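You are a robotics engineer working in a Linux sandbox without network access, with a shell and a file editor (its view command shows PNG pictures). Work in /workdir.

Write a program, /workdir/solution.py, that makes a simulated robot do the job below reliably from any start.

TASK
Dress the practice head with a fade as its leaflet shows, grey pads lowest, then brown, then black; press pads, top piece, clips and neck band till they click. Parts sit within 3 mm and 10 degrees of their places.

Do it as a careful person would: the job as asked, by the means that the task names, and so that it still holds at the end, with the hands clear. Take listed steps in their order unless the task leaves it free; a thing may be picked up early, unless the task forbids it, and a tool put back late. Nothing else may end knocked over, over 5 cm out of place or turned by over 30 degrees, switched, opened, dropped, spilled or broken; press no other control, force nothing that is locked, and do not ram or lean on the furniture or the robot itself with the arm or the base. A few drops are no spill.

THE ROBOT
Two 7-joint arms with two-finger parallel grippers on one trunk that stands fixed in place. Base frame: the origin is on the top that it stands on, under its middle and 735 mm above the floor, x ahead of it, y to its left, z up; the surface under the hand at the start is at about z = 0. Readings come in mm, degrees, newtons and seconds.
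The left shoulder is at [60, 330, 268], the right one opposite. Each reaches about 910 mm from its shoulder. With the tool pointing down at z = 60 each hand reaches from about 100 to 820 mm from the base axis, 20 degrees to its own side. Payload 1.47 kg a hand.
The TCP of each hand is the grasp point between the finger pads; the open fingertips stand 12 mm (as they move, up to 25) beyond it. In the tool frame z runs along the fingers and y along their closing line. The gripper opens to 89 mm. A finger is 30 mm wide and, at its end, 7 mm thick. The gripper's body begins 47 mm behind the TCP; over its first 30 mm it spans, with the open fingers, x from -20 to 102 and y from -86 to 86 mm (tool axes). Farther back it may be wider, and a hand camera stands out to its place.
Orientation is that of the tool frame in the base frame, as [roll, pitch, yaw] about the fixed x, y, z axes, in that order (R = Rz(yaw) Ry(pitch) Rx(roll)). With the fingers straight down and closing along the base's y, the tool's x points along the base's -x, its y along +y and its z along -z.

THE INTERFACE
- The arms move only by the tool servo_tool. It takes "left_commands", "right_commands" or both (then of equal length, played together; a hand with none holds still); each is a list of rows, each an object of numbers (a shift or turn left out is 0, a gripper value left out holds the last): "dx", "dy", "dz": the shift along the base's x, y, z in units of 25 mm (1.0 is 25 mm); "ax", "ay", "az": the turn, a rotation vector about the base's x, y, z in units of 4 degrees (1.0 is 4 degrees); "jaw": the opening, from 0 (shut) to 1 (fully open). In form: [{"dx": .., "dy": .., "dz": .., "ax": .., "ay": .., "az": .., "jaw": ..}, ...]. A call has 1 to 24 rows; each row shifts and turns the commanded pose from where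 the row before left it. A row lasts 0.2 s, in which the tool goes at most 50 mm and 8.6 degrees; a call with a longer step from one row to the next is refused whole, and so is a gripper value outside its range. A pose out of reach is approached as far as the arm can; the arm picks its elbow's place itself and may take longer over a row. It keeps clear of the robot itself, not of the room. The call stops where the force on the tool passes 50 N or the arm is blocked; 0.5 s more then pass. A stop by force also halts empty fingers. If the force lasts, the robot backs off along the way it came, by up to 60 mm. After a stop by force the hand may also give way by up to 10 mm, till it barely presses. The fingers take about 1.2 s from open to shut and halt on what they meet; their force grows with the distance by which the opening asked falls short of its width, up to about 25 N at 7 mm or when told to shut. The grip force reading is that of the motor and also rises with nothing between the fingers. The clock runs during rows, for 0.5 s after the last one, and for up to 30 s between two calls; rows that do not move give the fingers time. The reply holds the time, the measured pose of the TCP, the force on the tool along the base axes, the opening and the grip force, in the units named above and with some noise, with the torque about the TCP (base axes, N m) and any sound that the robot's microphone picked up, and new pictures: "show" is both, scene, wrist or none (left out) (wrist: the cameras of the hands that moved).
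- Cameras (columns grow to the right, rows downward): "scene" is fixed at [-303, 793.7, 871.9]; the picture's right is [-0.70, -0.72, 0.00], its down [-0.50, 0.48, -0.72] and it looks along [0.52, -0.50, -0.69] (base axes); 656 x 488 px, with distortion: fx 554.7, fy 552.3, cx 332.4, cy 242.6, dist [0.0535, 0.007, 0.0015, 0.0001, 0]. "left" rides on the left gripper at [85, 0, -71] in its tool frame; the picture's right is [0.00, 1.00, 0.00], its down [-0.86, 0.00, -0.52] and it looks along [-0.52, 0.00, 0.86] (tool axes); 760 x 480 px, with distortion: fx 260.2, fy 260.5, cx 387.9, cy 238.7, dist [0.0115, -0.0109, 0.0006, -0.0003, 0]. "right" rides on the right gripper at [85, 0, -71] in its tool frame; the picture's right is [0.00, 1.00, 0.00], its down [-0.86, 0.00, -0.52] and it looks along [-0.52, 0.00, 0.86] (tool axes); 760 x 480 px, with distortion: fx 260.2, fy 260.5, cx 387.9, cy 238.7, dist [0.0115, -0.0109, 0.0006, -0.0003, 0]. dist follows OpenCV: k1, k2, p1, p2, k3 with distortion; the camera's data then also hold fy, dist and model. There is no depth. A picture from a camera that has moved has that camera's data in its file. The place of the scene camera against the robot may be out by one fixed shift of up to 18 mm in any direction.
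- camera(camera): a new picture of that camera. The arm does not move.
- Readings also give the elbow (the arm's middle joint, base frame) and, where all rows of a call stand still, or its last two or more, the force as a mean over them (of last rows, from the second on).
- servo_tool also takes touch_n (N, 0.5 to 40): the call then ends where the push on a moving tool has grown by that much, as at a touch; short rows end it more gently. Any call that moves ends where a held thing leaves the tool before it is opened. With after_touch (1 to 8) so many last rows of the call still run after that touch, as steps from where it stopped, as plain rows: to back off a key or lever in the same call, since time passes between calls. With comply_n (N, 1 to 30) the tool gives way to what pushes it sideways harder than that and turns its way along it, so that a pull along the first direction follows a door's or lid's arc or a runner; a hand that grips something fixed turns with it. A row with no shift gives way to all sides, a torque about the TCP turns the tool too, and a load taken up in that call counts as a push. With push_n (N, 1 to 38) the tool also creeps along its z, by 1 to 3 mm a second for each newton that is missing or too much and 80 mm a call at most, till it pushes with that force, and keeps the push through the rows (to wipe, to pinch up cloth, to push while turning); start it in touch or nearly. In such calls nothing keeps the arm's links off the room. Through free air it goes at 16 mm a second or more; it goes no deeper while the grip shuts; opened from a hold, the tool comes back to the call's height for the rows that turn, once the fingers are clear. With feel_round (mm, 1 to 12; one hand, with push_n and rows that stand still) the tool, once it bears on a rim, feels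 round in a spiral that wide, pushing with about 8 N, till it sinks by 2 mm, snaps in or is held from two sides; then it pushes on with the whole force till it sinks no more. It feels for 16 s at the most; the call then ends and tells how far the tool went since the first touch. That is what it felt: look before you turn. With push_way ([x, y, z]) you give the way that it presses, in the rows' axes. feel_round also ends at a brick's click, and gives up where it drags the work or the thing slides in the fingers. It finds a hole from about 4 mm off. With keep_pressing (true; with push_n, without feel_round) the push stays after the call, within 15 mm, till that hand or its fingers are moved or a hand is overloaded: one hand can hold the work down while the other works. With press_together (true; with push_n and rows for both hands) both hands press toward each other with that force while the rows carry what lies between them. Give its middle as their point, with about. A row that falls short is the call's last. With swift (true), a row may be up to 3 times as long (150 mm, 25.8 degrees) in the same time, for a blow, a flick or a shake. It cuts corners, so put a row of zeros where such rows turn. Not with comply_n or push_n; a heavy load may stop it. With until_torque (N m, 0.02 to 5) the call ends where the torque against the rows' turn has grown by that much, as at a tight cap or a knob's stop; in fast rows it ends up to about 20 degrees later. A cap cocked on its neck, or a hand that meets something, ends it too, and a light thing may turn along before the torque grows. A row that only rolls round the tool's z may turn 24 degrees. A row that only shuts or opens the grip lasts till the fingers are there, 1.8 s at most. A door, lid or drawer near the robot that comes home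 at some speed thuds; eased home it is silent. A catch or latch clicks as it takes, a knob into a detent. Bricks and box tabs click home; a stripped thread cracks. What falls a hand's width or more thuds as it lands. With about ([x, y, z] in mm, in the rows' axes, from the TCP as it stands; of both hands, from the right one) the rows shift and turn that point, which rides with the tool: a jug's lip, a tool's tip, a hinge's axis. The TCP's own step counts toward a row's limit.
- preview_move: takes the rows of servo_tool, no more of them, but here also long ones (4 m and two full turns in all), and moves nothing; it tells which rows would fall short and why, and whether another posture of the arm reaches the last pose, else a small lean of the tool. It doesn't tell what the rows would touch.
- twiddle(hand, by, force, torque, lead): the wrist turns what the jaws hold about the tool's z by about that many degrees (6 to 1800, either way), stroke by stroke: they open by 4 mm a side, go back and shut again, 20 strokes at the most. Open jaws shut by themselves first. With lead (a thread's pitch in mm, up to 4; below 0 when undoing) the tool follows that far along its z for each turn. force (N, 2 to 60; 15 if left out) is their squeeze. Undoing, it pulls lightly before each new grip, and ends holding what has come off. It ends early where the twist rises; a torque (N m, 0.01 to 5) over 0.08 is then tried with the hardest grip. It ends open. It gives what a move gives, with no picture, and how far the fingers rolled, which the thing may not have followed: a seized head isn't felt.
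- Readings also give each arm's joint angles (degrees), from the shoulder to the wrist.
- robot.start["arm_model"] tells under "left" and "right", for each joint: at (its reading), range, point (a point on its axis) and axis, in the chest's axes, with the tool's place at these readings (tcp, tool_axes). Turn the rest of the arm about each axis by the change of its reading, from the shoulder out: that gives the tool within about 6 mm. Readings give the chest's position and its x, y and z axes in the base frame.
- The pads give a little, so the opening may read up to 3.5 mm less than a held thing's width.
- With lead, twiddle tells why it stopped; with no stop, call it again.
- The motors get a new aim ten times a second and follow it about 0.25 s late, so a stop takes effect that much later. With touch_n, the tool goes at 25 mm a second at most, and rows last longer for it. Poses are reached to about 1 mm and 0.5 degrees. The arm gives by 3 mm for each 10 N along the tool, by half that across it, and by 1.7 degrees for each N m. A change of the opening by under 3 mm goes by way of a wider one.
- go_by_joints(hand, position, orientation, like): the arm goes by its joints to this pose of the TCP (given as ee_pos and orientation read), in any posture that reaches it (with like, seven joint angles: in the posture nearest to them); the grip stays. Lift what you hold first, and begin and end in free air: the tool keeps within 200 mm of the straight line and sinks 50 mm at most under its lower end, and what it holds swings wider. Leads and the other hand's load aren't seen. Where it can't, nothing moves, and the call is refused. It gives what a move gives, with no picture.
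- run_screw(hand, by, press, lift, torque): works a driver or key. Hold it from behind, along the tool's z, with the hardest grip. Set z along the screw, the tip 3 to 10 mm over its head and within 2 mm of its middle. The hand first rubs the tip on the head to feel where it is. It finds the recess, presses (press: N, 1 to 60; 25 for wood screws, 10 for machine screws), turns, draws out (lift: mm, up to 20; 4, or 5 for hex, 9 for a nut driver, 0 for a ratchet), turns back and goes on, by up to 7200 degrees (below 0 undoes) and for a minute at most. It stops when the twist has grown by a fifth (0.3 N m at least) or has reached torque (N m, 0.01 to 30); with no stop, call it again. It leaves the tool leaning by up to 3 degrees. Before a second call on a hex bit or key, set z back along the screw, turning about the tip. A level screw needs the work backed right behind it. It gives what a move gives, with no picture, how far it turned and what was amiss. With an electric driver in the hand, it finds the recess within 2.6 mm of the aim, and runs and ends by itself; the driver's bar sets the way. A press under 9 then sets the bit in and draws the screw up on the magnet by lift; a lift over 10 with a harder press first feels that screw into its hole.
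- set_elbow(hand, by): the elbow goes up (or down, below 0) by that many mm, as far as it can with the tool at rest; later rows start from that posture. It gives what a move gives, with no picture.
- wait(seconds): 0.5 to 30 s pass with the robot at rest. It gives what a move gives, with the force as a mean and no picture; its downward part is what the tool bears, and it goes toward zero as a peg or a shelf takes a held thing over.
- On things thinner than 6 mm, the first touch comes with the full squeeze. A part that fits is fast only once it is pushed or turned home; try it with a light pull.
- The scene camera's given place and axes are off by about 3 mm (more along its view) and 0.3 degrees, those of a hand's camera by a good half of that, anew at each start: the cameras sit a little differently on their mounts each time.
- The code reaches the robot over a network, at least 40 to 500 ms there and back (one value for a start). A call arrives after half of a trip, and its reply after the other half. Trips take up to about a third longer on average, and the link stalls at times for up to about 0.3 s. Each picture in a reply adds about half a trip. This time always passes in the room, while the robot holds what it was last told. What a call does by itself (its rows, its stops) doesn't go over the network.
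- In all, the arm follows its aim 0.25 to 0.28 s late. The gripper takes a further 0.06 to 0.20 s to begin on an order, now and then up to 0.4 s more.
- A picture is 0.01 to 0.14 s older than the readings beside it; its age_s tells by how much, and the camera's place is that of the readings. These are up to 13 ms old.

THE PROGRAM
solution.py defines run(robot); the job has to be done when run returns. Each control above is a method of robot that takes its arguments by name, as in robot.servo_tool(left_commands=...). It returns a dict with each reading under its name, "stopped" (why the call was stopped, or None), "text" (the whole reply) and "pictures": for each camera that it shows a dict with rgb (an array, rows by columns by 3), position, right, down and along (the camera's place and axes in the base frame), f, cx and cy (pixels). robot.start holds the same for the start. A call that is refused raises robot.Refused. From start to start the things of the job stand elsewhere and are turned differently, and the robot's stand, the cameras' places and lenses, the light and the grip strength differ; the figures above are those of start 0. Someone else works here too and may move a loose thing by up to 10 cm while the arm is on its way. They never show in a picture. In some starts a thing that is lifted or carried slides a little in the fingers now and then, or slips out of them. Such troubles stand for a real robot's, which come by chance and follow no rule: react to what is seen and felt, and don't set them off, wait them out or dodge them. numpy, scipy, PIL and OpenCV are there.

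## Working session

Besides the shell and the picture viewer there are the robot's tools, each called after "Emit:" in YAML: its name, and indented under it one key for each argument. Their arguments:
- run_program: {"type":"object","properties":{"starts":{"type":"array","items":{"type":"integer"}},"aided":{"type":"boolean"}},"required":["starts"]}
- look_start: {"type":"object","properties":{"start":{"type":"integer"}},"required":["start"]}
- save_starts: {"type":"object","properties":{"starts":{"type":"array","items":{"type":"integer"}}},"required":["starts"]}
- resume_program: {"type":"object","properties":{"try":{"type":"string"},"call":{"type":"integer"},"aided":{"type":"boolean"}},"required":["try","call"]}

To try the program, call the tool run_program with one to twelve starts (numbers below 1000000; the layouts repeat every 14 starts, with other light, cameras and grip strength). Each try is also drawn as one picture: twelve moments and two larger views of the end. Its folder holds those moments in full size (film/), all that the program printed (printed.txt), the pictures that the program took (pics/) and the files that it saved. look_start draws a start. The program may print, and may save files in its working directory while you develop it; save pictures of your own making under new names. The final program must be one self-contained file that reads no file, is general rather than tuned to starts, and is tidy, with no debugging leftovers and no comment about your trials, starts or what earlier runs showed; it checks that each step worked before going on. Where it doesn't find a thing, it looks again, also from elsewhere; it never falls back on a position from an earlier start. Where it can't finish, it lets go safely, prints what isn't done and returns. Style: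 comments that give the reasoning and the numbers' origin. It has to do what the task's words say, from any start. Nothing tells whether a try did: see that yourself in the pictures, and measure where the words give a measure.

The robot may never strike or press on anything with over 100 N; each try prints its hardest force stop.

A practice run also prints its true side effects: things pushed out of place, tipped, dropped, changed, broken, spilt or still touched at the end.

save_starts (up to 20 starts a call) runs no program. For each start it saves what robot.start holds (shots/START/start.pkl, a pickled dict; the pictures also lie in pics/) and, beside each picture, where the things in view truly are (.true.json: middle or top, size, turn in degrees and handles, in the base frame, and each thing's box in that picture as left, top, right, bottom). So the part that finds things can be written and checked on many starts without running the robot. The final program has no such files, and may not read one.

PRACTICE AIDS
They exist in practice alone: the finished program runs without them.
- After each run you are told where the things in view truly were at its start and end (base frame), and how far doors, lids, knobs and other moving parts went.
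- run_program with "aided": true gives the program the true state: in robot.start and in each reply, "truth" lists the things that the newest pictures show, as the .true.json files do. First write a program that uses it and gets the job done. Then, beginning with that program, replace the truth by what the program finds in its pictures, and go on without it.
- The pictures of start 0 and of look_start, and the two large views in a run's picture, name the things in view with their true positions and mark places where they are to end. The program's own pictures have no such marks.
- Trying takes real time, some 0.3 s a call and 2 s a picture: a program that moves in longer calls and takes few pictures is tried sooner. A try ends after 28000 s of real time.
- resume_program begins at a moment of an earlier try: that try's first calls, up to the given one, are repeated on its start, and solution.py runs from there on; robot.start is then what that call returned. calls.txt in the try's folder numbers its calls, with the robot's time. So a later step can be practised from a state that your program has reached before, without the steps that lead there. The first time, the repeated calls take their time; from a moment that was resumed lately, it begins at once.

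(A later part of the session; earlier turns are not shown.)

```bash
cd /workdir && cat prog/80_plan.py prog/85_handle.py
```

```text
# ------------------------------------------------------------------------------ choosing grasps

LIFT = 90.0  # from a part on the table back to where the approach to it begins
STAND_OFF = 60.0  # likewise from its place on the head
SHOVE = 65.0  # a push by a pad's length frees a part from whatever it leans on


def line_of(pose, way, length):
    """Poses along a straight line from a pose."""
    return [shift(*np.multiply(way, d)) @ pose for d in np.linspace(0, length, 5)]


def gaze(target, distance, yaw, pitch):
    """The tool pose whose camera looks at a target; at a pitch of 31 it looks straight down."""
    axes = turn("z", yaw) @ turn("y", pitch) @ DOWN
    return shift(*(target - carry(axes @ MOUNT, [0, 0, distance]))) @ axes


def space_for(balls, poses, room, part):
    """How near balls on the tool come to anything but this part, as it passes these poses."""
    centres = np.array([carry(pose, balls[:, :3]) for pose in poses])
    return (room.distance(centres, part) - balls[:, 3]).min()


def table_station(hand, part, tool, grasp):
    """Where the arm stands to take or put down a part with this tool pose, as Planner.station."""
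    poses, room = line_of(tool, -tool[:3, 2], LIFT), hand.room
    if space_for(hand_balls(grasp.opening), poses, room, part) < 0:
        return None
    spare = min(space_for(tip_balls(grasp.opening), poses, room, part),
                space_for(part.kind.balls_at(inverse(tool) @ part.pose), poses[1:], room, part))
    found = hand.station(poses, grasp.opening, part) if spare > -2 else None
    tight = 2 * max(5 - spare, 0)
    return found and found._replace(merit=found.merit - tight, merits=found.merits - tight)


def head_station(hand, seat, held, gap):
    """Where the arm stands to press on a part that lies at `held` in the tool frame."""
    seat = hand.head @ seat
    return hand.station(line_of(seat @ inverse(held), seat[:3, 2], STAND_OFF), gap + 8, "head")


Way = collections.namedtuple("Way", "merit hand grasp goal", defaults=[None])
Pick = collections.namedtuple("Pick", "merit risk hand grasp goal part pose station")


def mountings(hands, kind, seat):
    """The ways in which a part can be pressed on, the best first."""
    stations = ((hand, grasp, head_station(hand, seat, inverse(grasp.tool), grasp.width))
                for hand in hands if hand.head is not None for grasp in kind.grasps if grasp.mounts)
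    return sorted((Way(station.merit - grasp.cost, hand, grasp, station)
                   for hand, grasp, station in stations if station), key=lambda way: -way.merit)


def picks(ways, parts):
    """The ways to take one of these parts, the best first. Each is worked out only when none that
    is already known can be better."""
    def bound(way, part):
        # A part that this hand has already measured is preferred, so the choice settles.
        merit = way.merit - 8 * (part.measured_by is not way.hand)
        goal = way.hand.arm.frames(way.goal.joints)[0, 7, :3, 3] if way.goal else part.place
        return merit, peril([part.place + [0, 0, LIFT], goal])

    known, pairs = [], itertools.product(ways, parts)
    for way, part in sorted(pairs, key=lambda pair: -np.subtract(*bound(*pair))):
        merit, risk = bound(way, part)
        while known and known[-1].merit >= merit - risk:
            yield known.pop()
        for end in (0, 180) if part.kind.symmetric else (0,):
            pose = part.pose @ turn("z", end) @ way.grasp.squaring
            if station := table_station(way.hand, part, pose @ way.grasp.tool, way.grasp):
                total = merit - risk + station.merit
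                known.append(Pick(total, risk, *way[1:], part, pose, station))
        known.sort(key=lambda pick: pick.merit)
    yield from known[::-1]


def direct_pick(ways, parts):
    """The best way to take one of these parts and carry it low to its place, or None."""
    best = None
    for pick in itertools.islice(picks(ways, parts), 10):
        least = best.merit if best else -np.inf
        if pick.merit < least + 3:
            break
        rest, grasp = pick.merit + pick.risk - pick.station.merit - pick.goal.merit, pick.grasp
        load = np.r_[tip_balls(grasp.width), pick.part.kind.balls_at(inverse(grasp.tool))]
        haul = pick.hand.haul(pick.station, pick.goal, grasp.width, load, pick.part, least - rest)
        if haul:
            best = pick._replace(merit=rest + haul.merit,
                                 station=pick.station._replace(joints=haul.postures[0]))
    return best


def any_pick(hands, parts):
    """The best way to get one of these parts off its place by whatever grasp, or None."""
    found = []
    for choice in (lambda kind: kind.grasps, Kind.makeshifts):
        for part in parts:
            ways = [Way(-grasp.cost, hand, grasp) for grasp in choice(part.kind) for hand in hands]
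            found += itertools.islice(picks(ways, [part]), 1)
        if any(pick.merit > -60 for pick in found):
            break
    return max(found, key=lambda pick: pick.merit, default=None)


def meeting(giver, kind, held):
    """How the other hand can take a part that lies at `held` in this one: its grasp, and the
    postures of both arms. They meet between their columns, above the head and the leaflet."""
    def fingers_apart(grasp):
        mine, theirs = tip_balls(giver.gap), tip_balls(grasp.width)
        gaps = norm(mine[:, None, :3] - carry(held @ grasp.tool, theirs[:, :3]), axis=-1)
        return (gaps - mine[:, 3:] - theirs[:, 3]).min() > 1

    # The deepest grasps come last in a kind's list.
    ways = [grasp for grasp in kind.grasps if grasp.lean == 0 and fingers_apart(grasp)][-2:]
    across, best = -90 * np.sign(giver.arm.base[1, 3]), (-np.inf, None)
    rolls = range(15, 360, 45)
    for grasp, x, yaw, roll in itertools.product(ways, (340, 420), (-25, 0, 25), rolls):
        # Both hands point down by the same angle.
        dip = 90 - np.degrees(np.arccos(np.clip((held @ grasp.tool)[2, 2], -1, 1))) / 2
        tool = shift(x, 0, 350) @ turn("z", across + yaw) @ turn("y", 90 + dip) @ turn("z", roll)
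        giving = giver.station(line_of(tool, -tool[:3, 2], STAND_OFF)[::-1], giver.gap + 20)
        if giving and giving.merit > best[0]:
            tool = tool @ held @ grasp.tool
            taking = giver.other.station(line_of(tool, -tool[:3, 2], LIFT), grasp.opening,
                                         other=giving.joints)
            if taking and giving.merit + taking.merit > best[0]:
                best = (giving.merit + taking.merit, (grasp, giving.joints, taking.joints))
    if not best[1]:
        raise OutOfReach(f"the hands can't meet to turn the {kind.title} over")
    print("  meeting", round(best[0]), best[1][0].width, best[1][1:])  #DEV
    return best[1]


def free_space(room, kind, spots, ignore=None):
    """How much room there is to spare for a part of this kind and a hand, at each spot."""
    return np.min([room.distance(spots, ignore) - norm((kind.high - kind.low)[:2]) / 2 - 10,
                   room.distance(spots + [0, 0, 130], ignore) - 90,  # for the gripper's body
                   norm(abs(spots[:, :2]) - [60, 330], axis=1) - 180,  # off the arms' own feet
                   room.inside(spots) - 90], 0)


def free_spots(room, kind):
    """Places on the table where a part can be put down, the best first."""
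    spots = Grid((140, -600), (580, 800), 20).at(15).reshape(-1, 3)
    space = free_space(room, kind, spots)
    # Spots between the arms come first, as both can reach them.
    merit = np.where(space > 0, np.minimum(space, 50) - abs(spots[:, 1]) / 15, -np.inf)
    while np.isfinite(merit.max()):
        spot = spots[merit.argmax()]
        merit[norm(spots - spot, axis=1) < 70] = -np.inf
        yield spot


Sweep = collections.namedtuple("Sweep", "hand joints dragging first middle last")


def sweep(hands, part):
    """How shut fingers can move a part toward more room, or None. They push it if they can come
    down behind it however it may be turned; in a tight corner they drag it by its top."""
    room, frames = hands[0].room, turn("z", np.arange(0, 360, 20))
    space = free_space(room, part.kind, part.place + SHOVE * frames[:, :3, 1], part)
    # Chance decides among the roomy ways, so that a second push differs from the first.
    space = np.minimum(space, 10 + hands[0].random.random(len(space)))
    corners, balls = part.pieces - part.place, np.r_[tip_balls(0), hand_balls(0)]
    # Fingers that lean back push best: their taper then doesn't wedge the part onto the table.
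    stances = [(30, 270), (-30, 90), *itertools.product((0, 30, -30, 50, 68), (90, 270, 0, 180))]
    for dragging, frame in itertools.product((False, True), frames[np.argsort(-space)[:10]]):
        way = frame[:3, 1]
        if dragging:
            ahead = 0.45 * (corners @ way).max()
            height, stroke = part.pieces[..., 2].max(), (ahead, ahead, ahead + SHOVE)
        else:
            behind, rear = -norm(corners, axis=-1).max() - 20, (corners @ way).min() - 7
            height, stroke = 3, (behind, 0, rear + SHOVE)
        for (lean, yaw), hand in itertools.product(stances, hands):
            middle = Grasp(0, shift(*part.place[:2], height) @ frame, yaw, lean).tool
            first, _, last = low = [shift(*way * along) @ middle for along in stroke]
            poses = low[:0:-1] + line_of(first, -first[:3, 2], LIFT)
            high = shift(z=0 if dragging else STAND_OFF) @ low
            if space_for(balls, [*poses, *high], room, part) > 0:
                if station := hand.station(poses, 0, part):
                    return Sweep(hand, station.joints, dragging, first, middle, last)
    return None


# ------------------------------------------------------------------------------ handling a part

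def pick_up(pick, wary):
    """Take a part from the table, unless it has been moved since it was measured."""
    hand, grasp, part = pick.hand, pick.grasp, pick.part
    tool = pick.pose @ grasp.tool
    hand.grip(min(hand.gap, grasp.opening))
    hand.travel(pick.station.joints)
    try:
        hand.move((tool @ shift(z=-50), 20), gap=grasp.opening, hold=2)
        if not Sight(hand.look(), hand.room).confirms(part, wary):
            raise Trouble(f"the {part.kind.title} is no longer where it was")
        hand.move((tool @ shift(z=-6), 5), (tool, 2), touch_n=6)
        if apart(hand.aim, tool)[0] > 2 or not hand.close_on(grasp):
            hand.barred.append(tool)
            print("  short", apart(hand.aim, tool)[0], "gap", hand.gap)  #DEV
            raise Trouble(f"the fingers didn't get hold of the {part.kind.title}")
        # The closing fingers have brought the part into their middle and square to them.
        off = nudge(six_of(inverse(hand.pose) @ tool) * [1, 0, 1, 0, 1, 0])
        hand.hold = Hold(part.kind, grasp, off @ inverse(grasp.tool), hand.look())
        hand.room.parts.remove(part)
    except Trouble:
        part.measured_by = None
        hand.grip(grasp.opening)
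        raise
    finally:
        hand.back_off((tool @ shift(z=-LIFT), 15))
    hand.check_hold()


def put_down(hand, part, station):
    """Set the held part on the table, so that it lies as `part` does."""
    hold = hand.hold
    hand.bring(station)
    hold.update(hand.look())
    tool = part.pose @ inverse(hold.pose)
    try:
        hand.move((tool @ shift(z=-LIFT), 20), (tool @ shift(z=-60), 20))
        hand.check_hold()
        hand.move((tool @ shift(z=-6), 5), (tool @ shift(z=2), 1.5), touch_n=3)
        hand.check_hold()
        hand.room.parts.append(part)  # whatever it touched, the place is taken now
        # If it touches early at a second place too, it is the part itself that hangs low.
        if apart(hand.pose, tool)[0] > 8 and not hold.touched_early:
            hold.touched_early, part.trust = True, 0.0
            raise Trouble(f"the {hold.kind.title} touched something above the table")
        hand.let_go(hold.grasp.opening)
    finally:
        hand.back_off((tool @ shift(z=-LIFT), 15))


def shove(part, plan):
    """Move a part that lies oddly, or where no grasp fits, into the open. To push it, the fingers
    feel for its top and go 10 mm lower: so it topples, or leaves behind what it lies on."""
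    def come_down(pose, height):
        """Gives the height over the pose at which the fingers then are just clear."""
        hand.back_off((shift(z=STAND_OFF - (hand.aim - pose)[2, 3]) @ hand.aim, 15),
                      (shift(z=STAND_OFF) @ pose, 15))
        free = hand.move((shift(z=height) @ pose, 2.5), touch_n=3)
        return height if free else (hand.pose - pose)[2, 3] + 3

    hand, part.measured_by = plan.hand, None
    hand.grip(0)
    hand.travel(plan.joints)
    away = hand.aim
    if plan.dragging:
        hand.move((plan.first @ shift(z=-40), 15))
        hand.move((plan.first @ shift(z=12), 2.5), touch_n=3)
        last = plan.last @ inverse(plan.first) @ hand.aim
        hand.move((last, 4), push_n=4, push_way=[0, 0, -1])
        hand.aim = hand.pose
        retreat = hand.pose @ shift(z=-30)
    else:
        top = come_down(plan.middle, 0) - 3
        up = shift(z=come_down(plan.first, max(top - 10, 0)))
        print("  top", top, "height", up[2, 3])  #DEV
        retreat = up @ plan.first
        hand.move((retreat, 3))
        for rise in (0, 4, 8):  # a part that tips over needs room to rise
            if hand.move((shift(z=rise) @ up @ plan.last, 5), touch_n=6):
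                break
            hand.move((shift(z=4) @ hand.aim, 2))
    print("  shoved", plan.dragging, (hand.pose - plan.first)[:3, 3], (plan.last - plan.first)[:3, 3], hand.stopped)  #DEV
    share = SHOVE / apart(plan.first, plan.last)[0]
    part.pose = shift(*share * (hand.pose - plan.first)[:2, 3]) @ part.pose
    hand.back_off((retreat, 10), (away, 15))


def turn_over(giver):
    """Pass a part that was picked up overturned to the other hand, which takes it by its top."""
    taker, hold, kind = giver.other, giver.hold, giver.hold.kind.upright
    grasp, giving, taking = meeting(giver, kind, hold.pose @ hold.kind.turned)
    giver.travel(giving)
    taker.grip(grasp.opening)
    taker.travel(taking, alone=False)
    giver.check_hold()
    hold.update(giver.look())
    tool = giver.pose @ hold.pose @ hold.kind.turned @ grasp.tool
    taker.move((tool @ shift(z=-45), 15))
    taker.move((tool @ shift(z=-6), 5), (tool, 2), touch_n=4)
    if apart(taker.aim, tool)[0] > 3 or not taker.close_on(grasp):
        taker.grip(grasp.opening)
        taker.back_off((tool @ shift(z=-LIFT), 15))
        raise Trouble(f"the other hand didn't get hold of the {kind.title}")
    giver.let_go(giver.gap + 20)
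    giver.back_off((giver.aim @ shift(z=-STAND_OFF), 10))
    taker.hold = Hold(kind, grasp, inverse(grasp.tool), taker.look())


def push_to(hand, goal, normal, limit):
    """Move slowly toward a pose till something snaps or resists with `limit` newtons, and ease
    off. Gives how far short of the pose the hand is."""
    idle, fast = hand.force, hand.room.fast

    def short():
        return (hand.pose - goal)[:3, 3] @ normal

    hand.move((goal, 1.2), touch_n=4)
    for _ in range(12):  # the arm gives 3 mm for 10 N, so each step adds about 4 N
        print(f"    push {short():.1f} {((hand.force - idle) @ normal):.1f}N fast {hand.room.fast}", six_of(inverse(goal) @ hand.pose)[:2], (hand.force - idle) @ goal[:3, :2])  #DEV
        if hand.room.fast > fast or (hand.force - idle) @ normal > limit or short() < 0.8:
            break
        hand.move((shift(*-1.2 * normal) @ hand.aim, 2), hold=2)
    if (hand.force - idle) @ normal > 5:
        hand.move((shift(*-normal) @ hand.pose, 2))
    return short()


# How far from the skull's middle the fingertips must stay below and above a pad: at the skin, or
# at the top of the row below. A finger that opens while it bears on that row would tear it off.
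SHOULDERS = {"grey": (SKULL_RADIUS, SKULL_RADIUS), "brown": (100.0, SKULL_RADIUS),
             "black": (103.7, SKULL_RADIUS)}


def lowest_height(hold):
    """How high above its place a held part is when the fingers may go no farther."""
    width = hold.grasp.width
    tips = box(np.linspace(-15, 15, 7), (-width / 2, width / 2), [tip_length(width)])
    tips = carry(shift(z=SKULL_RADIUS) @ inverse(hold.pose), tips)
    limits = np.where(tips[:, 1] < 0, *SHOULDERS.get(hold.kind.name, (0, 0)))
    height = (limits - norm(tips, axis=1)).max()
    return height if height > 0.5 else max(height - 3.5, -6)  # beyond home, as the arm gives


def set_on(hand, seat):
    """Put the held part on its stud, push it as far as the fingers may go and let go. If it
    doesn't find its stud, it stays in the hand."""
    hold, normal, fast = hand.hold, seat[:3, 2], hand.room.fast
    clip = hold.kind.name in TUFTS

    def over(height):
        return seat @ shift(z=height) @ inverse(hold.pose)

    def entered():
        height = (inverse(seat) @ hand.pose @ hold.pose)[2, 3]
        # A pad stays on its stud unlatched, but a clip would slide off its sloping tuft.
        return hand.room.fast > fast or not clip and height < max(lowest_height(hold), 3.5) + 1

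    # A stud touches its socket's rim 6 mm before it is home; a clip's teeth are 13 mm long.
    near = 22 if clip else 12
    try:
        hand.move((over(STAND_OFF), 15), (over(40), 15))
        hand.check_hold()
        if not hand.move((over(near + 4), 5), (over(near), 2), hold=1, touch_n=10):
            hand.check_hold()
            raise Trouble(f"the {hold.kind.title} met something on its way to its place")
        hold.update(hand.look())
        if lowest_height(hold) > 4.5:
            raise Trouble(f"the {hold.kind.title} has slid too deep into the fingers")
        hand.move((over(near), 2), hold=2)
        # The socket's chamfer leads the stud in with some 5 N; more means it stands on the rim.
        push_to(hand, over(lowest_height(hold)), normal, 16 if clip else 10)
        if not entered():
            hand.check_hold()
            hand.feel_round(-normal)
            st(hand, seat, "feel")  #DEV
        if not entered():
            raise Trouble(f"the {hold.kind.title} didn't find its place")
        st(hand, seat, "release")  #DEV
        hand.let_go(hold.grasp.width + 9)
    except Trouble:
        hand.back_off((shift(*15 * normal) @ hand.pose, 5), (over(STAND_OFF), 15))
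        raise


def press_home(hand, kind, seat, grasp):
    """Press on a part with the fingertips, the hand turned as for this grasp. Gives how far above
    its place the part then is: far below zero if it isn't there."""
    gap = 33 if kind.name == "top" else 4  # the top piece is pressed by its two tufts
    tool = seat @ Grasp(gap, shift(z=kind.high[2]), grasp.yaw, grasp.lean).tool
    normal = seat[:3, 2]
    hand.back_off((shift(*10 * normal) @ hand.aim, 5), (shift(*14 * normal) @ tool, 6))
    hand.grip(gap)
    height = push_to(hand, shift(*-6 * normal) @ tool, normal, 18) - 6
    hand.back_off((shift(*14 * normal) @ tool, 5))
    print("   home", round(height, 1))  #DEV
    return height


def take_back(hand, kind, grasp, seat, opening):
    """Grasp a part that lies loose on the head, if it is still there."""
    tool = seat @ shift(z=1) @ grasp.tool
    hand.grip(opening)
    hand.move((shift(*20 * seat[:3, 2]) @ tool, 5), (tool, 2), touch_n=3)
    if hand.close_on(grasp):
        hand.hold = Hold(kind, grasp, inverse(grasp.tool), hand.look())
    else:
        hand.room.lose(kind, seat[:3, 3])
        hand.grip(opening)
```

```bash
cd /workdir && cat prog/70_hand.py
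```

```text
# -------------------------------------------------------------------------------------- moving

class Trouble(Exception):
    """A step didn't work; the job looks again and goes on from what it finds."""


class OutOfReach(Trouble):
    """No plan was found; the next one is made with less caution."""


class GiveUp(Exception):
    """The job can't be finished."""


# The robot stops by itself before a hand, its fingertips taken as 18 mm balls, enters these balls
# round its columns (sounded out with preview_move).
KEEP_OUT = np.array([(60, y, z, radius) for y in (-330, 330)
                     for z, radius in ((65, 78), (164, 68), (255, 69))], float)

# The best posture for some work and its merit, then all that will do and theirs. A merit of 0
# leaves nothing to wish.
Station = collections.namedtuple("Station", "joints merit choices merits")
Haul = collections.namedtuple("Haul", "merit postures")


def tip_balls(gap):
    """Balls that cover the last 20 mm of the fingers."""
    tip, inner = tip_length(gap), gap / 2
    return np.array([(x, (inner + r) * side, tip - back, r) for side in (-1, 1)
                     for x, back, r in ((-5, 4, 4), (5, 4, 4), (-8, 15, 7), (8, 15, 7))])


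def leg(a, b):
    """Postures every 2 degrees along the straight way between two."""
    return np.linspace(a, b, int(abs(b - a).max() / 2) + 2)


def peril(places):
    """The merit that it costs to carry a part through these places. The higher it would fall
    from, the farther it would bounce and roll: off the table, or in behind the leaflet."""
    heights = np.asarray(places)[:, 2]
    return norm(np.diff(places, axis=0), axis=1) @ (heights[1:] * heights[:-1]) / 2e6


def low_paths(room, first, last, balls, part):
    """Paths of the tool between two poses, straight or bowed and turning either way round, each
    as low as the balls on the tool allow. The least perilous come first."""
    way, yaw, paths = (last - first)[:3, 3], heading(last @ inverse(first)), {}
    side = np.cross(way, [0, 0, 1]) / (norm(way[:2]) + 1)
    levels = np.arange(min(first[2, 3], last[2, 3]), 420, 15)
    for bow, spin in itertools.product(range(-225, 226, 75), (yaw % 360, yaw % 360 - 360)):
        count = int(max(np.hypot(norm(way), 2.3 * bow) / 45, abs(spin) / 22)) + 3
        shares = np.linspace(0, 1, count)[:, None]
        tilt = six_of(turn("z", -spin) @ last @ inverse(first))
        path = turn("z", spin * shares[:, 0]) @ [nudge(six) for six in shares * tilt] @ first
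        path[:, :3, 3] = first[:3, 3] + shares * way + np.sin(np.pi * shares) * bow * side
        between = path[1:-1]
        between[:, 2, 3] = 0
        centres = np.array([carry(pose, balls[:, :3]) for pose in between])
        space = room.distance(centres + levels[:, None, None, None] * [0, 0, 1], part) - balls[:, 3]
        between[:, 2, 3] = np.where(space.min(2) < 28, levels[:, None] + 15, levels[0]).max(0)
        steps = abs(shares - shares.T) * count
        for slope in (70, 25):  # mm from one pose to the next; the arm may need the gentler rise
            between[:, 2, 3] = (path[:, 2, 3] - slope * steps).max(1)[1:-1]
            paths[path.tobytes()] = path.copy()
    return sorted(paths.values(), key=lambda path: peril(path[:, :3, 3]) + len(path) / 10)


def chain(first, layers, last, judged, least):
    """The best Haul from one station to another through one posture of each layer, or None if its
    merit is under `least`. Each posture continues the best of the ways that end near it."""
    ways, merits = first.choices[:, None], first.merits
    for postures in [*layers, last.choices]:
        steps = cdist(postures, ways[:, -1], "chebyshev")
        totals = np.where(steps < 45, merits - (steps / 35) ** 2, -np.inf)
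        hopeful = totals.max(1) + last.merit > least
        if not hopeful.any():
            return None
        ways = np.concatenate([ways[totals.argmax(1)], postures[:, None]], 1)[hopeful]
        merits = totals.max(1)[hopeful]
        merits += last.merits[hopeful] if postures is last.choices else judged(ways[:, -1])
    return Haul(merits.max(), list(ways[merits.argmax()])) if merits.max() > least else None


class Planner:
    """Chooses one arm's postures and ways."""

    MARGIN = 18.0  # kept on the way: it covers the balls' fit and the arm's lag
    OWN_MARGIN = 8.0  # by this much the robot's idea of its own size may differ from ours
    BORDER = 140.0  # a part is carried this far inside the table's edges, never over the floor

    def __init__(self, start, name, room):
        self.name, self.room, self.arm = name, room, Arm(start, name)
        self.other = None
        self.hold = None  # what it holds
        self.joints = np.array(start[name + "_joint angles"]) * self.arm.sign
        self.gap = float(start[name + "_finger_gap"])
        # At rest the arm is folded and points outward, off the work.
        self.rest = np.array([115 * np.sign(self.arm.base[1, 3]), -20, 0, 115, 0, 85, 0.0])
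        self.random = np.random.default_rng(0)
        self.trail = collections.deque(maxlen=4)  # the last stops, the newest first
        self.daring = False
        self.barred = []  # tool poses that have failed, so that something else is tried next

    def dare(self, daring):
        """Forget what has failed. If `daring`, leave it to the robot to keep clear of itself, and
        carry parts up to the table's edge."""
        self.barred, self.daring = [], daring

    @property
    def here(self):
        return Station(self.joints, 0.0, self.joints[None], np.zeros(1))

    def load(self):
        """Balls round the fingertips and what they hold, in the tool frame."""
        held = [self.hold.kind.balls_at(self.hold.pose)] if self.hold else []
        return np.concatenate([tip_balls(self.gap), *held])

    def clearance(self, joints, gap, load=(), ignore=None, other=None):
        """The least distance from anything, for each posture. `load` are more balls on the tool;
        `other` is the other arm's posture, its rest if left out."""
        fingers = [(0, side * gap / 2, tip_length(gap) - 10, 18) for side in (-1, 1)]
        on_tool = np.r_[hand_balls(gap), np.reshape(load, (-1, 4)), fingers]
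        centres, radii = self.arm.balls(joints, on_tool)
        link = np.r_[BALL_LINK, np.full(len(on_tool) - 2, 7), 8, 8]
        theirs, their_radii = self.other.arm.balls(
            self.other.rest if other is None else other,
            np.r_[hand_balls(self.other.gap), self.other.load()])

        def between(mine, places, sizes):
            a = centres[:, mine]
            square = ((a ** 2).sum(-1)[:, :, None] + (places ** 2).sum(-1)[:, None]
                      - 2 * a @ places.transpose(0, 2, 1))
            return (np.sqrt(abs(square)) - radii[mine, None] - sizes).min((1, 2))

        moving, upper = (2 <= link) & (link <= 7), (link == 2) | (link == 3)
        room = np.minimum(self.room.distance(centres[:, moving], ignore), centres[:, moving, 2])
        wrist = len(ARM_BALLS)  # beyond it the arms may come close, to pass a part
        own = np.min([between(moving, theirs[:, :wrist], their_radii[:wrist]) - 10,
                      between(link >= 4, KEEP_OUT[None, :, :3], KEEP_OUT[:, 3]),
                      between(link == 5, centres[:, link == 2], radii[link == 2]) - 7], 0)
        own -= self.OWN_MARGIN * (-0.5 if self.daring else 1)
        return np.min([(room - radii[moving]).min(1), own,
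                       between(moving, theirs[:, wrist:], their_radii[wrist:]),
                       between(link >= 6, centres[:, upper], radii[upper])], 0)

    def station(self, poses, gap, ignore=None, other=None):
        """The best posture at the last of these poses for working at the first, or None."""
        if any(np.less(apart(pose, bar), (15, 5)).all() for bar in self.barred for pose in poses):
            return None
        starts = self.arm.postures(poses[0])
        if len(starts):
            starts = starts[self.clearance(starts, gap, (), ignore, other) > 0]
        if not len(starts):
            return None
        ways = self.arm.follow(starts[::1 + len(starts) // 60], poses)
        ways = ways[np.isfinite(ways).all((1, 2))]
        if not len(ways):
            return None
        clear = self.clearance(ways.reshape(-1, 7), gap, (), ignore, other).reshape(len(ways), -1)
        slack = self.arm.slack(ways).min(1)
        # A stretched elbow or wrist makes the joints race; a low elbow drifts into things.
        stretch = np.minimum(ways[..., 3] - 30, abs(ways[..., 5])).min(1)
        elbow, wrist = self.arm.frames(ways[:, 0])[:, 4:6, 2, 3].T
        merit = (np.minimum(clear.min(1), 20) + 0.3 * np.minimum(clear[:, -1], 50)
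                 + 0.4 * np.minimum(slack, 30) + 0.3 * np.minimum(stretch, 20) + elbow / 50 - 64)
        # A flipped wrist, an arm wound round its column or one that lies on its side is a long way
        # from all other postures.
        wound = abs(ways[:, 0, 0] + ways[:, 0, 2])
        merit -= (10 * (ways[:, 0, 5] < 0) + np.maximum(wound - 130, 0) / 4
                  + np.maximum(wrist - elbow - 70, 0) / 5)
        merit -= np.maximum(ways[..., 3].max(1) - 150, 0)  # the robot shuns a tightly folded arm
        merit[(clear.min(1) < 0) | (slack < 5)] = -np.inf
        best = np.argmax(merit - abs(ways[:, -1] - self.joints).max(1) / 40)
        found = Station(ways[best, -1], merit[best], ways[:, -1], merit)
        return found if np.isfinite(found.merit) else None

    def haul(self, first, last, gap, load, part=None, least=-np.inf):
        """The best way to carry a part low from one station to another, or None if there is none
        with more merit than `least`. The stations' merits count toward that."""
        def judged(postures):
            clear = self.clearance(postures, gap, load, part)
            flaws = np.maximum(self.MARGIN - clear, 0) + np.maximum(postures[:, 3] - 150, 0)
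            return np.where(clear > 4, -flaws / 4, -np.inf)

        ends, best = self.arm.frames([first.joints, last.joints])[:, 7], None
        border = min(*(self.room.inside(ends[:, :3, 3]) - 15), self.BORDER)
        for path in low_paths(self.room, *ends, np.r_[hand_balls(gap), load], part):
            layers = [self.arm.postures(pose, 4) for pose in path[1:-1]]
            risk = peril(path[:, :3, 3])
            # Most paths fail on the joints alone, which is much quicker to find out.
            found = (self.room.inside(path[:, :3, 3]).min() > border
                     and chain(first, layers, last, lambda postures: 0, least + risk)
                     and chain(first, layers, last, judged, least + risk))
            if found:
                passed = np.concatenate(list(map(leg, found.postures, found.postures[1:])))
                clear = self.clearance(passed, gap, load, part)
                if clear.min() > min(*(clear[[0, -1]] - 3), 12):
                    best = found._replace(merit=found.merit - risk)
                    least = best.merit + 5  # a smaller gain isn't worth the search
        return best

    def passable(self, ends):
        """The test of whether postures may be passed on the way between these two."""
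        load = self.load()

        def room_at(joints):
            space = self.clearance(joints, self.gap, load, other=self.other.joints)
            tools = self.arm.frames(joints)[:, 7, :3, 3]
            return space, tools[:, 2], self.hold and self.room.inside(tools)

        end_space, end_height, end_inside = room_at(ends)
        floor = min(*(end_height - 10), 95)  # the fingertips then clear a pad that stands on end
        border = self.hold and min(*(end_inside - 15), 0 if self.daring else self.BORDER)

        def free(joints):
            space, height, inside = room_at(joints)
            # The ends may be tighter than the margin, so it builds up away from them.
            wanted = end_space - 1 + abs(joints[:, None] - ends).max(-1) / 2
            clear = (space >= np.minimum(wanted.min(1), self.MARGIN)) & (height > floor)
            return clear & (inside > border) if self.hold else clear

        return free

    def stops(self, ends, free):
        """Postures to try on the way between two, the shortest detours first."""
        for spread in (12, 25, 40, 60, 80, 80, 100, 100):
            stops = (ends[0] + self.random.random((3000, 1)) * (ends[1] - ends[0])
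                     + self.random.normal(0, spread, (3000, 7)))
            # With the tool pointing up or the elbow low, the robot may choose another posture.
            frames = self.arm.frames(stops)
            elbows, tools = frames[:, 4, 2, 3], frames[:, 7]
            plain = (tools[:, 2, 2] < -0.3) & (elbows > np.maximum(tools[:, 2, 3], 420))
            plain &= (self.arm.slack(stops) > 8) & (stops[:, 3] < 155)
            stops = np.r_[stops[plain][:200], [self.rest]]
            yield from sorted(stops[free(stops)], key=lambda at: norm(at - ends, axis=1).sum())[:50]
            if spread > 40:  # a tight corner is best left the way it was entered
                yield from self.trail

    def route(self, goal):
        """Postures from here to the goal between which the joints can go straight, if any."""
        ends = np.array([self.joints, goal])
        free = self.passable(ends)

        def open_leg(a, b):
            return free(leg(a, b)[::6]).all() and free(leg(a, b)).all()

        def shortened(first, *rest):
            far = max(i for i, stop in enumerate(rest) if i == 0 or open_leg(first, stop))
            return [rest[far]] + (shortened(*rest[far:]) if rest[far + 1:] else [])

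        def grow(tree, stop):
            """Lead one of a tree's ways toward a stop. Gives that way if it gets there."""
            way = tree[0]
            if not open_leg(way[-1], stop):
                way = min(tree, key=lambda known: norm(known[-1] - stop))
                passed = leg(way[-1], stop)
                blocked = np.flatnonzero(~free(passed))
                if len(blocked):
                    if blocked[0] > 6:
                        tree.append(way + [passed[blocked[0] - 3]])
                    return None
            tree.append(way + [stop])
            return way

        if open_leg(*ends):
            return [goal]
        trees = [[[ends[0]]], [[ends[1]]]]  # ways grow from both ends till they meet
        for stop in self.stops(ends, free):
            there, back = (grow(tree, stop) for tree in trees)
            if there and back:
                return shortened(*there, stop, *back[::-1])
        print("  NO ROUTE", ends.round().tolist())  #DEV
        return []

    def straightened(self, postures):
        """The stops of a haul: postures are left out where going straight is about as safe."""
        def risk(passed):
            return peril(self.arm.frames(passed)[:, 7, :3, 3])

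        free, stops = self.passable(np.array([postures[0], postures[-1]])), []
        while len(postures) > 1:
            far = len(postures) - 1
            while far > 1:
                straight = leg(postures[0], postures[far])
                if risk(straight) < 1.1 * risk(postures[:far + 1]) + 0.2 and free(straight).all():
                    break
                far -= 1
            postures = postures[far:]
            stops.append(postures[0])
        return stops

    def direct(self, goal):
        """Whether go_by_joints may take the straight way there: it wants the tool within 200 mm
        of the straight line and 50 mm at most under its lower end."""
        tools = self.arm.frames(leg(self.joints, goal))[:, 7, :3, 3]
        bow = norm(tools - np.linspace(tools[0], tools[-1], len(tools)), axis=1).max()
        return bow < 170 and tools[[0, -1], 2].min() - tools[:, 2].min() < 35


class Hand(Planner):
    """One arm with its gripper and camera."""

    def __init__(self, robot, name, room):
        super().__init__(robot.start, name, room)
        self.robot = robot
        self.skew = np.eye(4)  # how the camera truly sits
        self.head = None  # the head's pose as this hand measured it
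        # The TCP's reading and the camera's place differ by a steady millimetre; everything is
        # measured with the camera, so its frame is used.
        tool = View(robot.start["pictures"][name]).tool
        self.bias = tool[:3, 3] - robot.start[name + "_ee_pos"]
        self.read(robot.start)
        self.aim = self.pose  # the pose last commanded
        self.stopped, self.text = None, ""

    def read(self, reply):
        place, angles, joints, self.force, self.gap = (
            np.float64(reply[f"{self.name}_{what}"])
            for what in ("ee_pos", "orientation", "joint angles", "ft_force", "finger_gap"))
        self.pose = shift(*(place + self.bias))
        self.pose[:3, :3] = Rotation.from_euler("xyz", angles, degrees=True).as_matrix()
        self.joints = joints * self.arm.sign
        self.time = reply.get("time")  #DEV

    def note(self, reply):
        self.stopped, self.text = reply.get("stopped"), reply.get("text", "")
        self.read(reply)
        self.other.read(reply)
        self.room.listen(reply)

    def servo(self, rows, **options):
        self.note(self.robot.servo_tool(**{self.name + "_commands": rows}, **options))

    def move(self, *stages, gap=None, hold=0, **options):
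        """Straight lines through stages of (pose, mm per row). True if it got to the end."""
        rows, aims = [], [self.aim]
        for pose, pace in stages:
            first = aims[-1]
            way = pose[:3, 3] - first[:3, 3]
            twist = six_of(pose @ inverse(first))[3:]
            count = int(max(1, np.ceil(norm(way) / pace), np.ceil(norm(twist) / 6)))
            row = dict(zip(("dx", "dy", "dz", "ax", "ay", "az"),
                           (np.r_[way / 25, twist / 4] / count).tolist()))
            rows += [row if gap is None else {**row, "jaw": gap / OPEN}] * count
            aims.append(pose)
        rows += [{"dx": 0.0}] * hold
        for first in range(0, len(rows), 24):
            self.servo(rows[first:first + 24], **options)
            if "out of reach" in self.text:
                self.barred.append(aims[-1])
            if self.stopped or "out of reach" in self.text:
                self.aim = self.pose
                if "row's line" in self.text:  # after a touch the aim stays on the line
                    way = way / norm(way)
                    self.aim = shift(*way * (way @ (self.pose - aims[-1])[:3, 3])) @ aims[-1]
                return False
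        self.aim = aims[-1]
        return True

    def grip(self, gap):
        self.servo([{"jaw": float(np.clip(gap / OPEN, 0, 1))}])

    def close_on(self, grasp):
        """Shut the fingers. True if they halt at the grasp's width, give or take their padding."""
        self.grip(0)
        if abs(self.gap - grasp.width) > 2: print("  gap", self.gap, grasp.width)  #DEV
        return abs(self.gap - grasp.width) < 4 + abs(grasp.askew) / 2

    def let_go(self, gap):
        self.grip(gap)
        self.hold = None

    def check_hold(self):
        """The fingers shut fully once their part has slipped out."""
        if self.hold and (self.gap < 3 or "left the tool" in self.text):
            kind, self.hold = self.hold.kind, None
            self.room.lose(kind, self.pose[:3, 3])
            print("  lost at", self.pose[:3, 3], self.gap, "t", self.time)  #DEV
            raise Trouble(f"the {kind.title} slipped out of the fingers")

    def back_off(self, *stages):
        """A move into free air, taken up again if it is stopped."""
        if not self.move(*stages):
            self.move(stages[-1])

    def feel_round(self, way):
        """Press gently and circle till the part finds its seat."""
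        self.servo([{"dx": 0.0}] * 3, push_n=12, feel_round=5, push_way=way.tolist())
        self.aim = self.pose

    def travel(self, goal, alone=True):
        """Go to a posture by a free way. With `alone`, the other arm makes room first."""
        if alone:
            self.other.park()
        pose = self.arm.frames(goal)[0, 7]
        for _ in range(4):
            stops = self.route(goal)
            for stop in stops:
                self.trail.appendleft(self.joints)
                if not self.go(stop):
                    break
            if max(apart(self.aim, pose)) < 1:
                return
            if not stops:
                break
        self.barred.append(pose)
        raise Trouble(f"the {self.name} arm found no way")

    def bring(self, station):
        """Carry the held part to a station: low over the table if the arm can, else by any way."""
        self.other.park()
        for _ in range(3):
            haul = self.haul(self.here, station, self.gap, self.load())
            print("  haul", haul and (round(haul.merit), round(station.merit), len(haul.postures)))  #DEV
            if not haul:
                break
            if all(self.go(stop) for stop in self.straightened(haul.postures)):
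                return
        self.travel(station.joints)

    def go(self, goal, halvings=3):
        """One leg by the joints, in halves if it is too long for one call. False if it is refused
        or ends with the elbow elsewhere: the way on has to be planned anew then."""
        if self.direct(goal):
            pose = self.arm.frames(goal)[0, 7]
            angles = Rotation.from_matrix(pose[:3, :3]).as_euler("xyz", degrees=True)
            try:
                self.note(self.robot.go_by_joints(
                    hand=self.name, position=(pose[:3, 3] - self.bias).tolist(),
                    orientation=angles.tolist(), like=(goal * self.arm.sign).tolist()))
            except self.robot.Refused:
                pass
            else:
                self.aim = self.pose if self.stopped else pose
                self.check_hold()
                if self.stopped:
                    raise Trouble(f"the {self.name} arm stopped: {self.stopped}")
                elbows = self.arm.frames([self.joints, goal])[:, 4, :3, 3]
                if norm(elbows[0] - elbows[1]) > 25: print("POSTURE", self.joints, goal)  #DEV
                return norm(elbows[0] - elbows[1]) < 25
        return (halvings > 0 and self.go((self.joints + goal) / 2, halvings - 1)
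                and self.go(goal, halvings - 1))

    def park(self):
        if apart(self.pose, self.arm.frames(self.rest)[0, 7])[0] > 20:
            self.travel(self.rest, alone=False)

    def look(self):
        reply = self.robot.camera(camera=self.name)
        self.room.listen(reply)
        return self.view_of(reply)

    def view_of(self, reply):
        """This hand's picture in a reply, with balls round what it may show of the arms."""
        own, other = (hand.arm.balls(hand.joints, hand_balls(hand.gap))
                      for hand in (self, self.other))
        arms = np.r_[np.c_[own[0][0], own[1]][:np.sum(BALL_LINK < 6)], np.c_[other[0][0], other[1]]]
        view = View(reply["pictures"][self.name], self.skew, self.gap, arms)  #DEV
        return self.robot.keep(self, view, reply)  #DEV
        return View(reply["pictures"][self.name], self.skew, self.gap, arms)
```

```bash
cd /workdir && cat prog/65_room.py; cat t_lead.py; cat t_lead2.py; cat sub.py
```

```text
# ------------------------------------------------------------------------------------ the room

class Part:
    """A loose part and where it was last seen."""

    def __init__(self, kind, pose, trust=0.0):
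        self.kind, self.pose = kind, pose
        self.overlap = -1.0  # of its silhouette with its colour, 0.7 to 0.9 for a true part
        self.fit = 0.0  # the share of its outline that lay on edges
        self.lead = 0.0  # by how much that was more than with the part turned end for end
        self.trust = trust  # all that, together with how near and how fully it was seen
        self.measured_by = None  # the hand that has had a close look at it

    @property
    def place(self):
        return carry(self.pose, self.kind.middle)

    @property
    def pieces(self):
        return carry(self.pose, self.kind.pieces)

    def distance(self, points):
        return box_distance(carry(inverse(self.pose), points), self.kind.low, self.kind.high)


def head_distance(points):
    """Distance from the head with its pads and its stand, for points in the head's frame."""
    skull = carry(inverse(SKULL), points)
    ear = np.stack([points[..., 0], abs(points[..., 1]), points[..., 2]], -1)
    return np.min([
        norm(skull, axis=-1) - SKULL_RADIUS,
        np.maximum(norm(skull - [0, 0, 9], axis=-1) - 103, skull[..., 0] + 30),  # pads
        norm(skull - [25, 0, -45], axis=-1) - 62,  # jaw
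        np.maximum(rod_distance(skull, (0, 0, 0), (0, 0, -140)) - 50, -137 - skull[..., 2]),  # neck
        rod_distance(ear, (0, 82, 100), (28, 80, 112)) - 20,
        rod_distance(points, (-147, 0, 0), (-147, 0, 88)) - 13,  # post
        box_distance(points, (-178, -52, 0), (-93, 52, 9))], 0)  # foot plate


def leaflet_distance(points):
    depth, half, height = LEAFLET_FACE
    face = (points[..., 2] * depth - points[..., 0] * height) / np.hypot(depth, height)
    return np.maximum(face, box_distance(points, (0, -half, 0), (LEAFLET_DEPTH, half, height)))


def mast_distance(points):
    """Distance from the robot's camera mast: its foot, sloping plate, pole and top."""
    plate = carry(turn("y", -14) @ shift(-73, 0, -109), points)
    return np.min([rod_distance(points, (0, 0, 0), (0, 0, 60)) - 52,
                   box_distance(plate, (-215, -28, -26), (3, 28, 3)),
                   rod_distance(points, (-10, 0, 120), (-230, 0, 1000)) - 25,
                   rod_distance(points, (-230, 0, 900), (-100, 0, 900)) - 110], 0)


class Room:
    """What the arms have to keep clear of, apart from the table and each other."""

    def __init__(self):
        self.head = self.leaflet = None
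        self.wanted = set(KINDS.values())  # the kinds that are still to be put on
        self.parts = []
        self.fallen = {}  # where a part of a kind was lost; only such kinds may lie overturned
        self.unchecked = []  # the kinds that haven't been looked for there since
        self.missed = set()  # the kinds for which the whole table was searched in vain
        self.snaps = 0  # how many were heard in all
        self.fast = 0  # how many parts are latched on the head

    @property
    def crowned(self):
        return KINDS["top"] not in self.wanted

    def listen(self, reply):
        """A part snaps as it latches and pops as it comes loose."""
        sounds = " ".join(re.findall(r"heard: (.*)", reply.get("text", "")))
        snaps = len(re.findall(r"snap|click", sounds))
        self.snaps += snaps
        self.fast += snaps - sounds.count("pop")

    def lose(self, kind, place):
        self.fallen[kind.name] = place * [1, 1, 0]
        self.unchecked.append(kind.upright)

    def inside(self, points):
        """How far points lie inside the edges of our stretch of the table."""
        x, y, _ = np.moveaxis(carry(inverse(self.head), points), -1, 0)
        return np.min([x - TABLE_X[0], TABLE_X[1] - x, y - NEXT_JOB, TABLE_LEFT - y], 0)

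    def fixed_distance(self, points):
        gaps = [mast_distance(points)]
        if self.head is not None:
            local = carry(inverse(self.head), points)
            gaps += [head_distance(local), TABLE_X[1] + 10 - local[..., 0],  # the wall
                     box_distance(local, (100, -2000, 0), (400, NEXT_JOB, 280)),
                     box_distance(local, (-250, -2000, 0), (400, NEXT_JOB - 20, 70))]
        if self.crowned:
            skull = carry(inverse(SKULL), local)
            gaps.append(np.maximum(norm(skull, axis=-1) - 103, 76 - skull @ [-0.26, 0, 0.97]))
        if self.leaflet is not None:
            gaps.append(leaflet_distance(carry(inverse(self.leaflet), points)) - 3)
        else:
            gaps.append(points[..., 2] - LEAFLET_FACE[2] + 300 * (points[..., 0] < 160))
        return np.min(gaps, 0)

    def distance(self, points, ignore=None):
        """`ignore` is what the hand works on: a loose part, or "head" for its tufts and clips."""
        gaps = self.fixed_distance(points)
        if self.crowned and ignore != "head":
            crown = carry(inverse(self.head @ STUD_FRAMES[-1]), points)
            gaps = np.minimum(gaps, box_distance(crown, (-29, -26, 0), (29, 16, 45)))
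        low = points[..., 2] < 150
        others = [part.distance(points[low]) for part in self.parts if part is not ignore]
        gaps[low] = np.min([gaps[low], *others], 0)
        return gaps
from dev import *
import sys,os
out=[]
for d in sorted(glob.glob('runs/02[89]*')+glob.glob('runs/030*'))[int(sys.argv[1])::2]:
    run='%d.%s'%(int(d[5:8]),d.split('start')[1]); tr=open(d+'/trace.txt').read()
    L={m[3]:(m[1],np.array(m[2].split(),float)) for m in re.finditer(r'seen (grey|black|top|brown) \[(.*?)\].* (\d+_measure)',tr)}
    for v in views(run,'|'.join(L)).values():
        n,pl=L[v.tag]; T=[truth_part(t) for t in v.P['truth'] if NAMES.get(t['name'])==n and t.get('tilt',0)<10]; T=[t for t in T if norm(t.place-pl)<15]
        if not T: continue
        t=T[0]; r=room_of(v); s=Sight(v,r); k=t.kind; m=s.match(k,s.likeness[k.colour]*s.open,v.project(t.place),30); res={}; t0=time.time()
        for end in (0,180):
            p0=k.lying_at(m.place,heading(m.pose)+end)
            for o in ((0,0),(4,0),(-4,0),(0,3),(0,-3)):
                p,f=s.fit_outline(k,shift(*p0[:2,:2]@o)@p0); e=six_of(inverse(t.pose)@p); res[end,o]=(f,*(carry(p,k.middle)-t.place)[:2]@t.pose[:2,:2],wrap(heading(p)-heading(t.pose)))
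        out.append((run,v.tag,n,res,time.time()-t0))
pickle.dump(out,open('lead%s.pkl'%sys.argv[1],'wb'))
import pickle,numpy as np
np.set_printoptions(precision=2,suppress=True,linewidth=200)
O=pickle.load(open('lead0.pkl','rb'))+pickle.load(open('lead1.pkl','rb')); print(len(O),np.mean([o[4] for o in O]))
S=[(0,0),(4,0),(-4,0),(0,3),(0,-3)]
for n in ('grey','black','top','brown'):
  for ns in (1,3,5):
    A=[]
    for run,tag,k,res,_ in O:
        if k!=n: continue
        b=sorted((max(res[e,o] for o in S[:ns]) for e in (0,180)),reverse=True); A.append(((b[0][0]-b[1][0])*(1 if abs(b[0][3])<90 else -1),abs(b[0][1]),abs(b[0][2]),abs((b[0][3]+90)%180-90)))
    A=np.array(A); print(n,ns,len(A),np.sort(A[:,0])[:12] if n!='brown' else '','ex',np.sort(A[:,1])[-5:],'rms',np.sqrt((A[:,1:]**2).mean(0)))
def sub(f,a,b):
    s=open(f).read(); assert a in s,(f,a); open(f,'w').write(s.replace(a,b,1))
```

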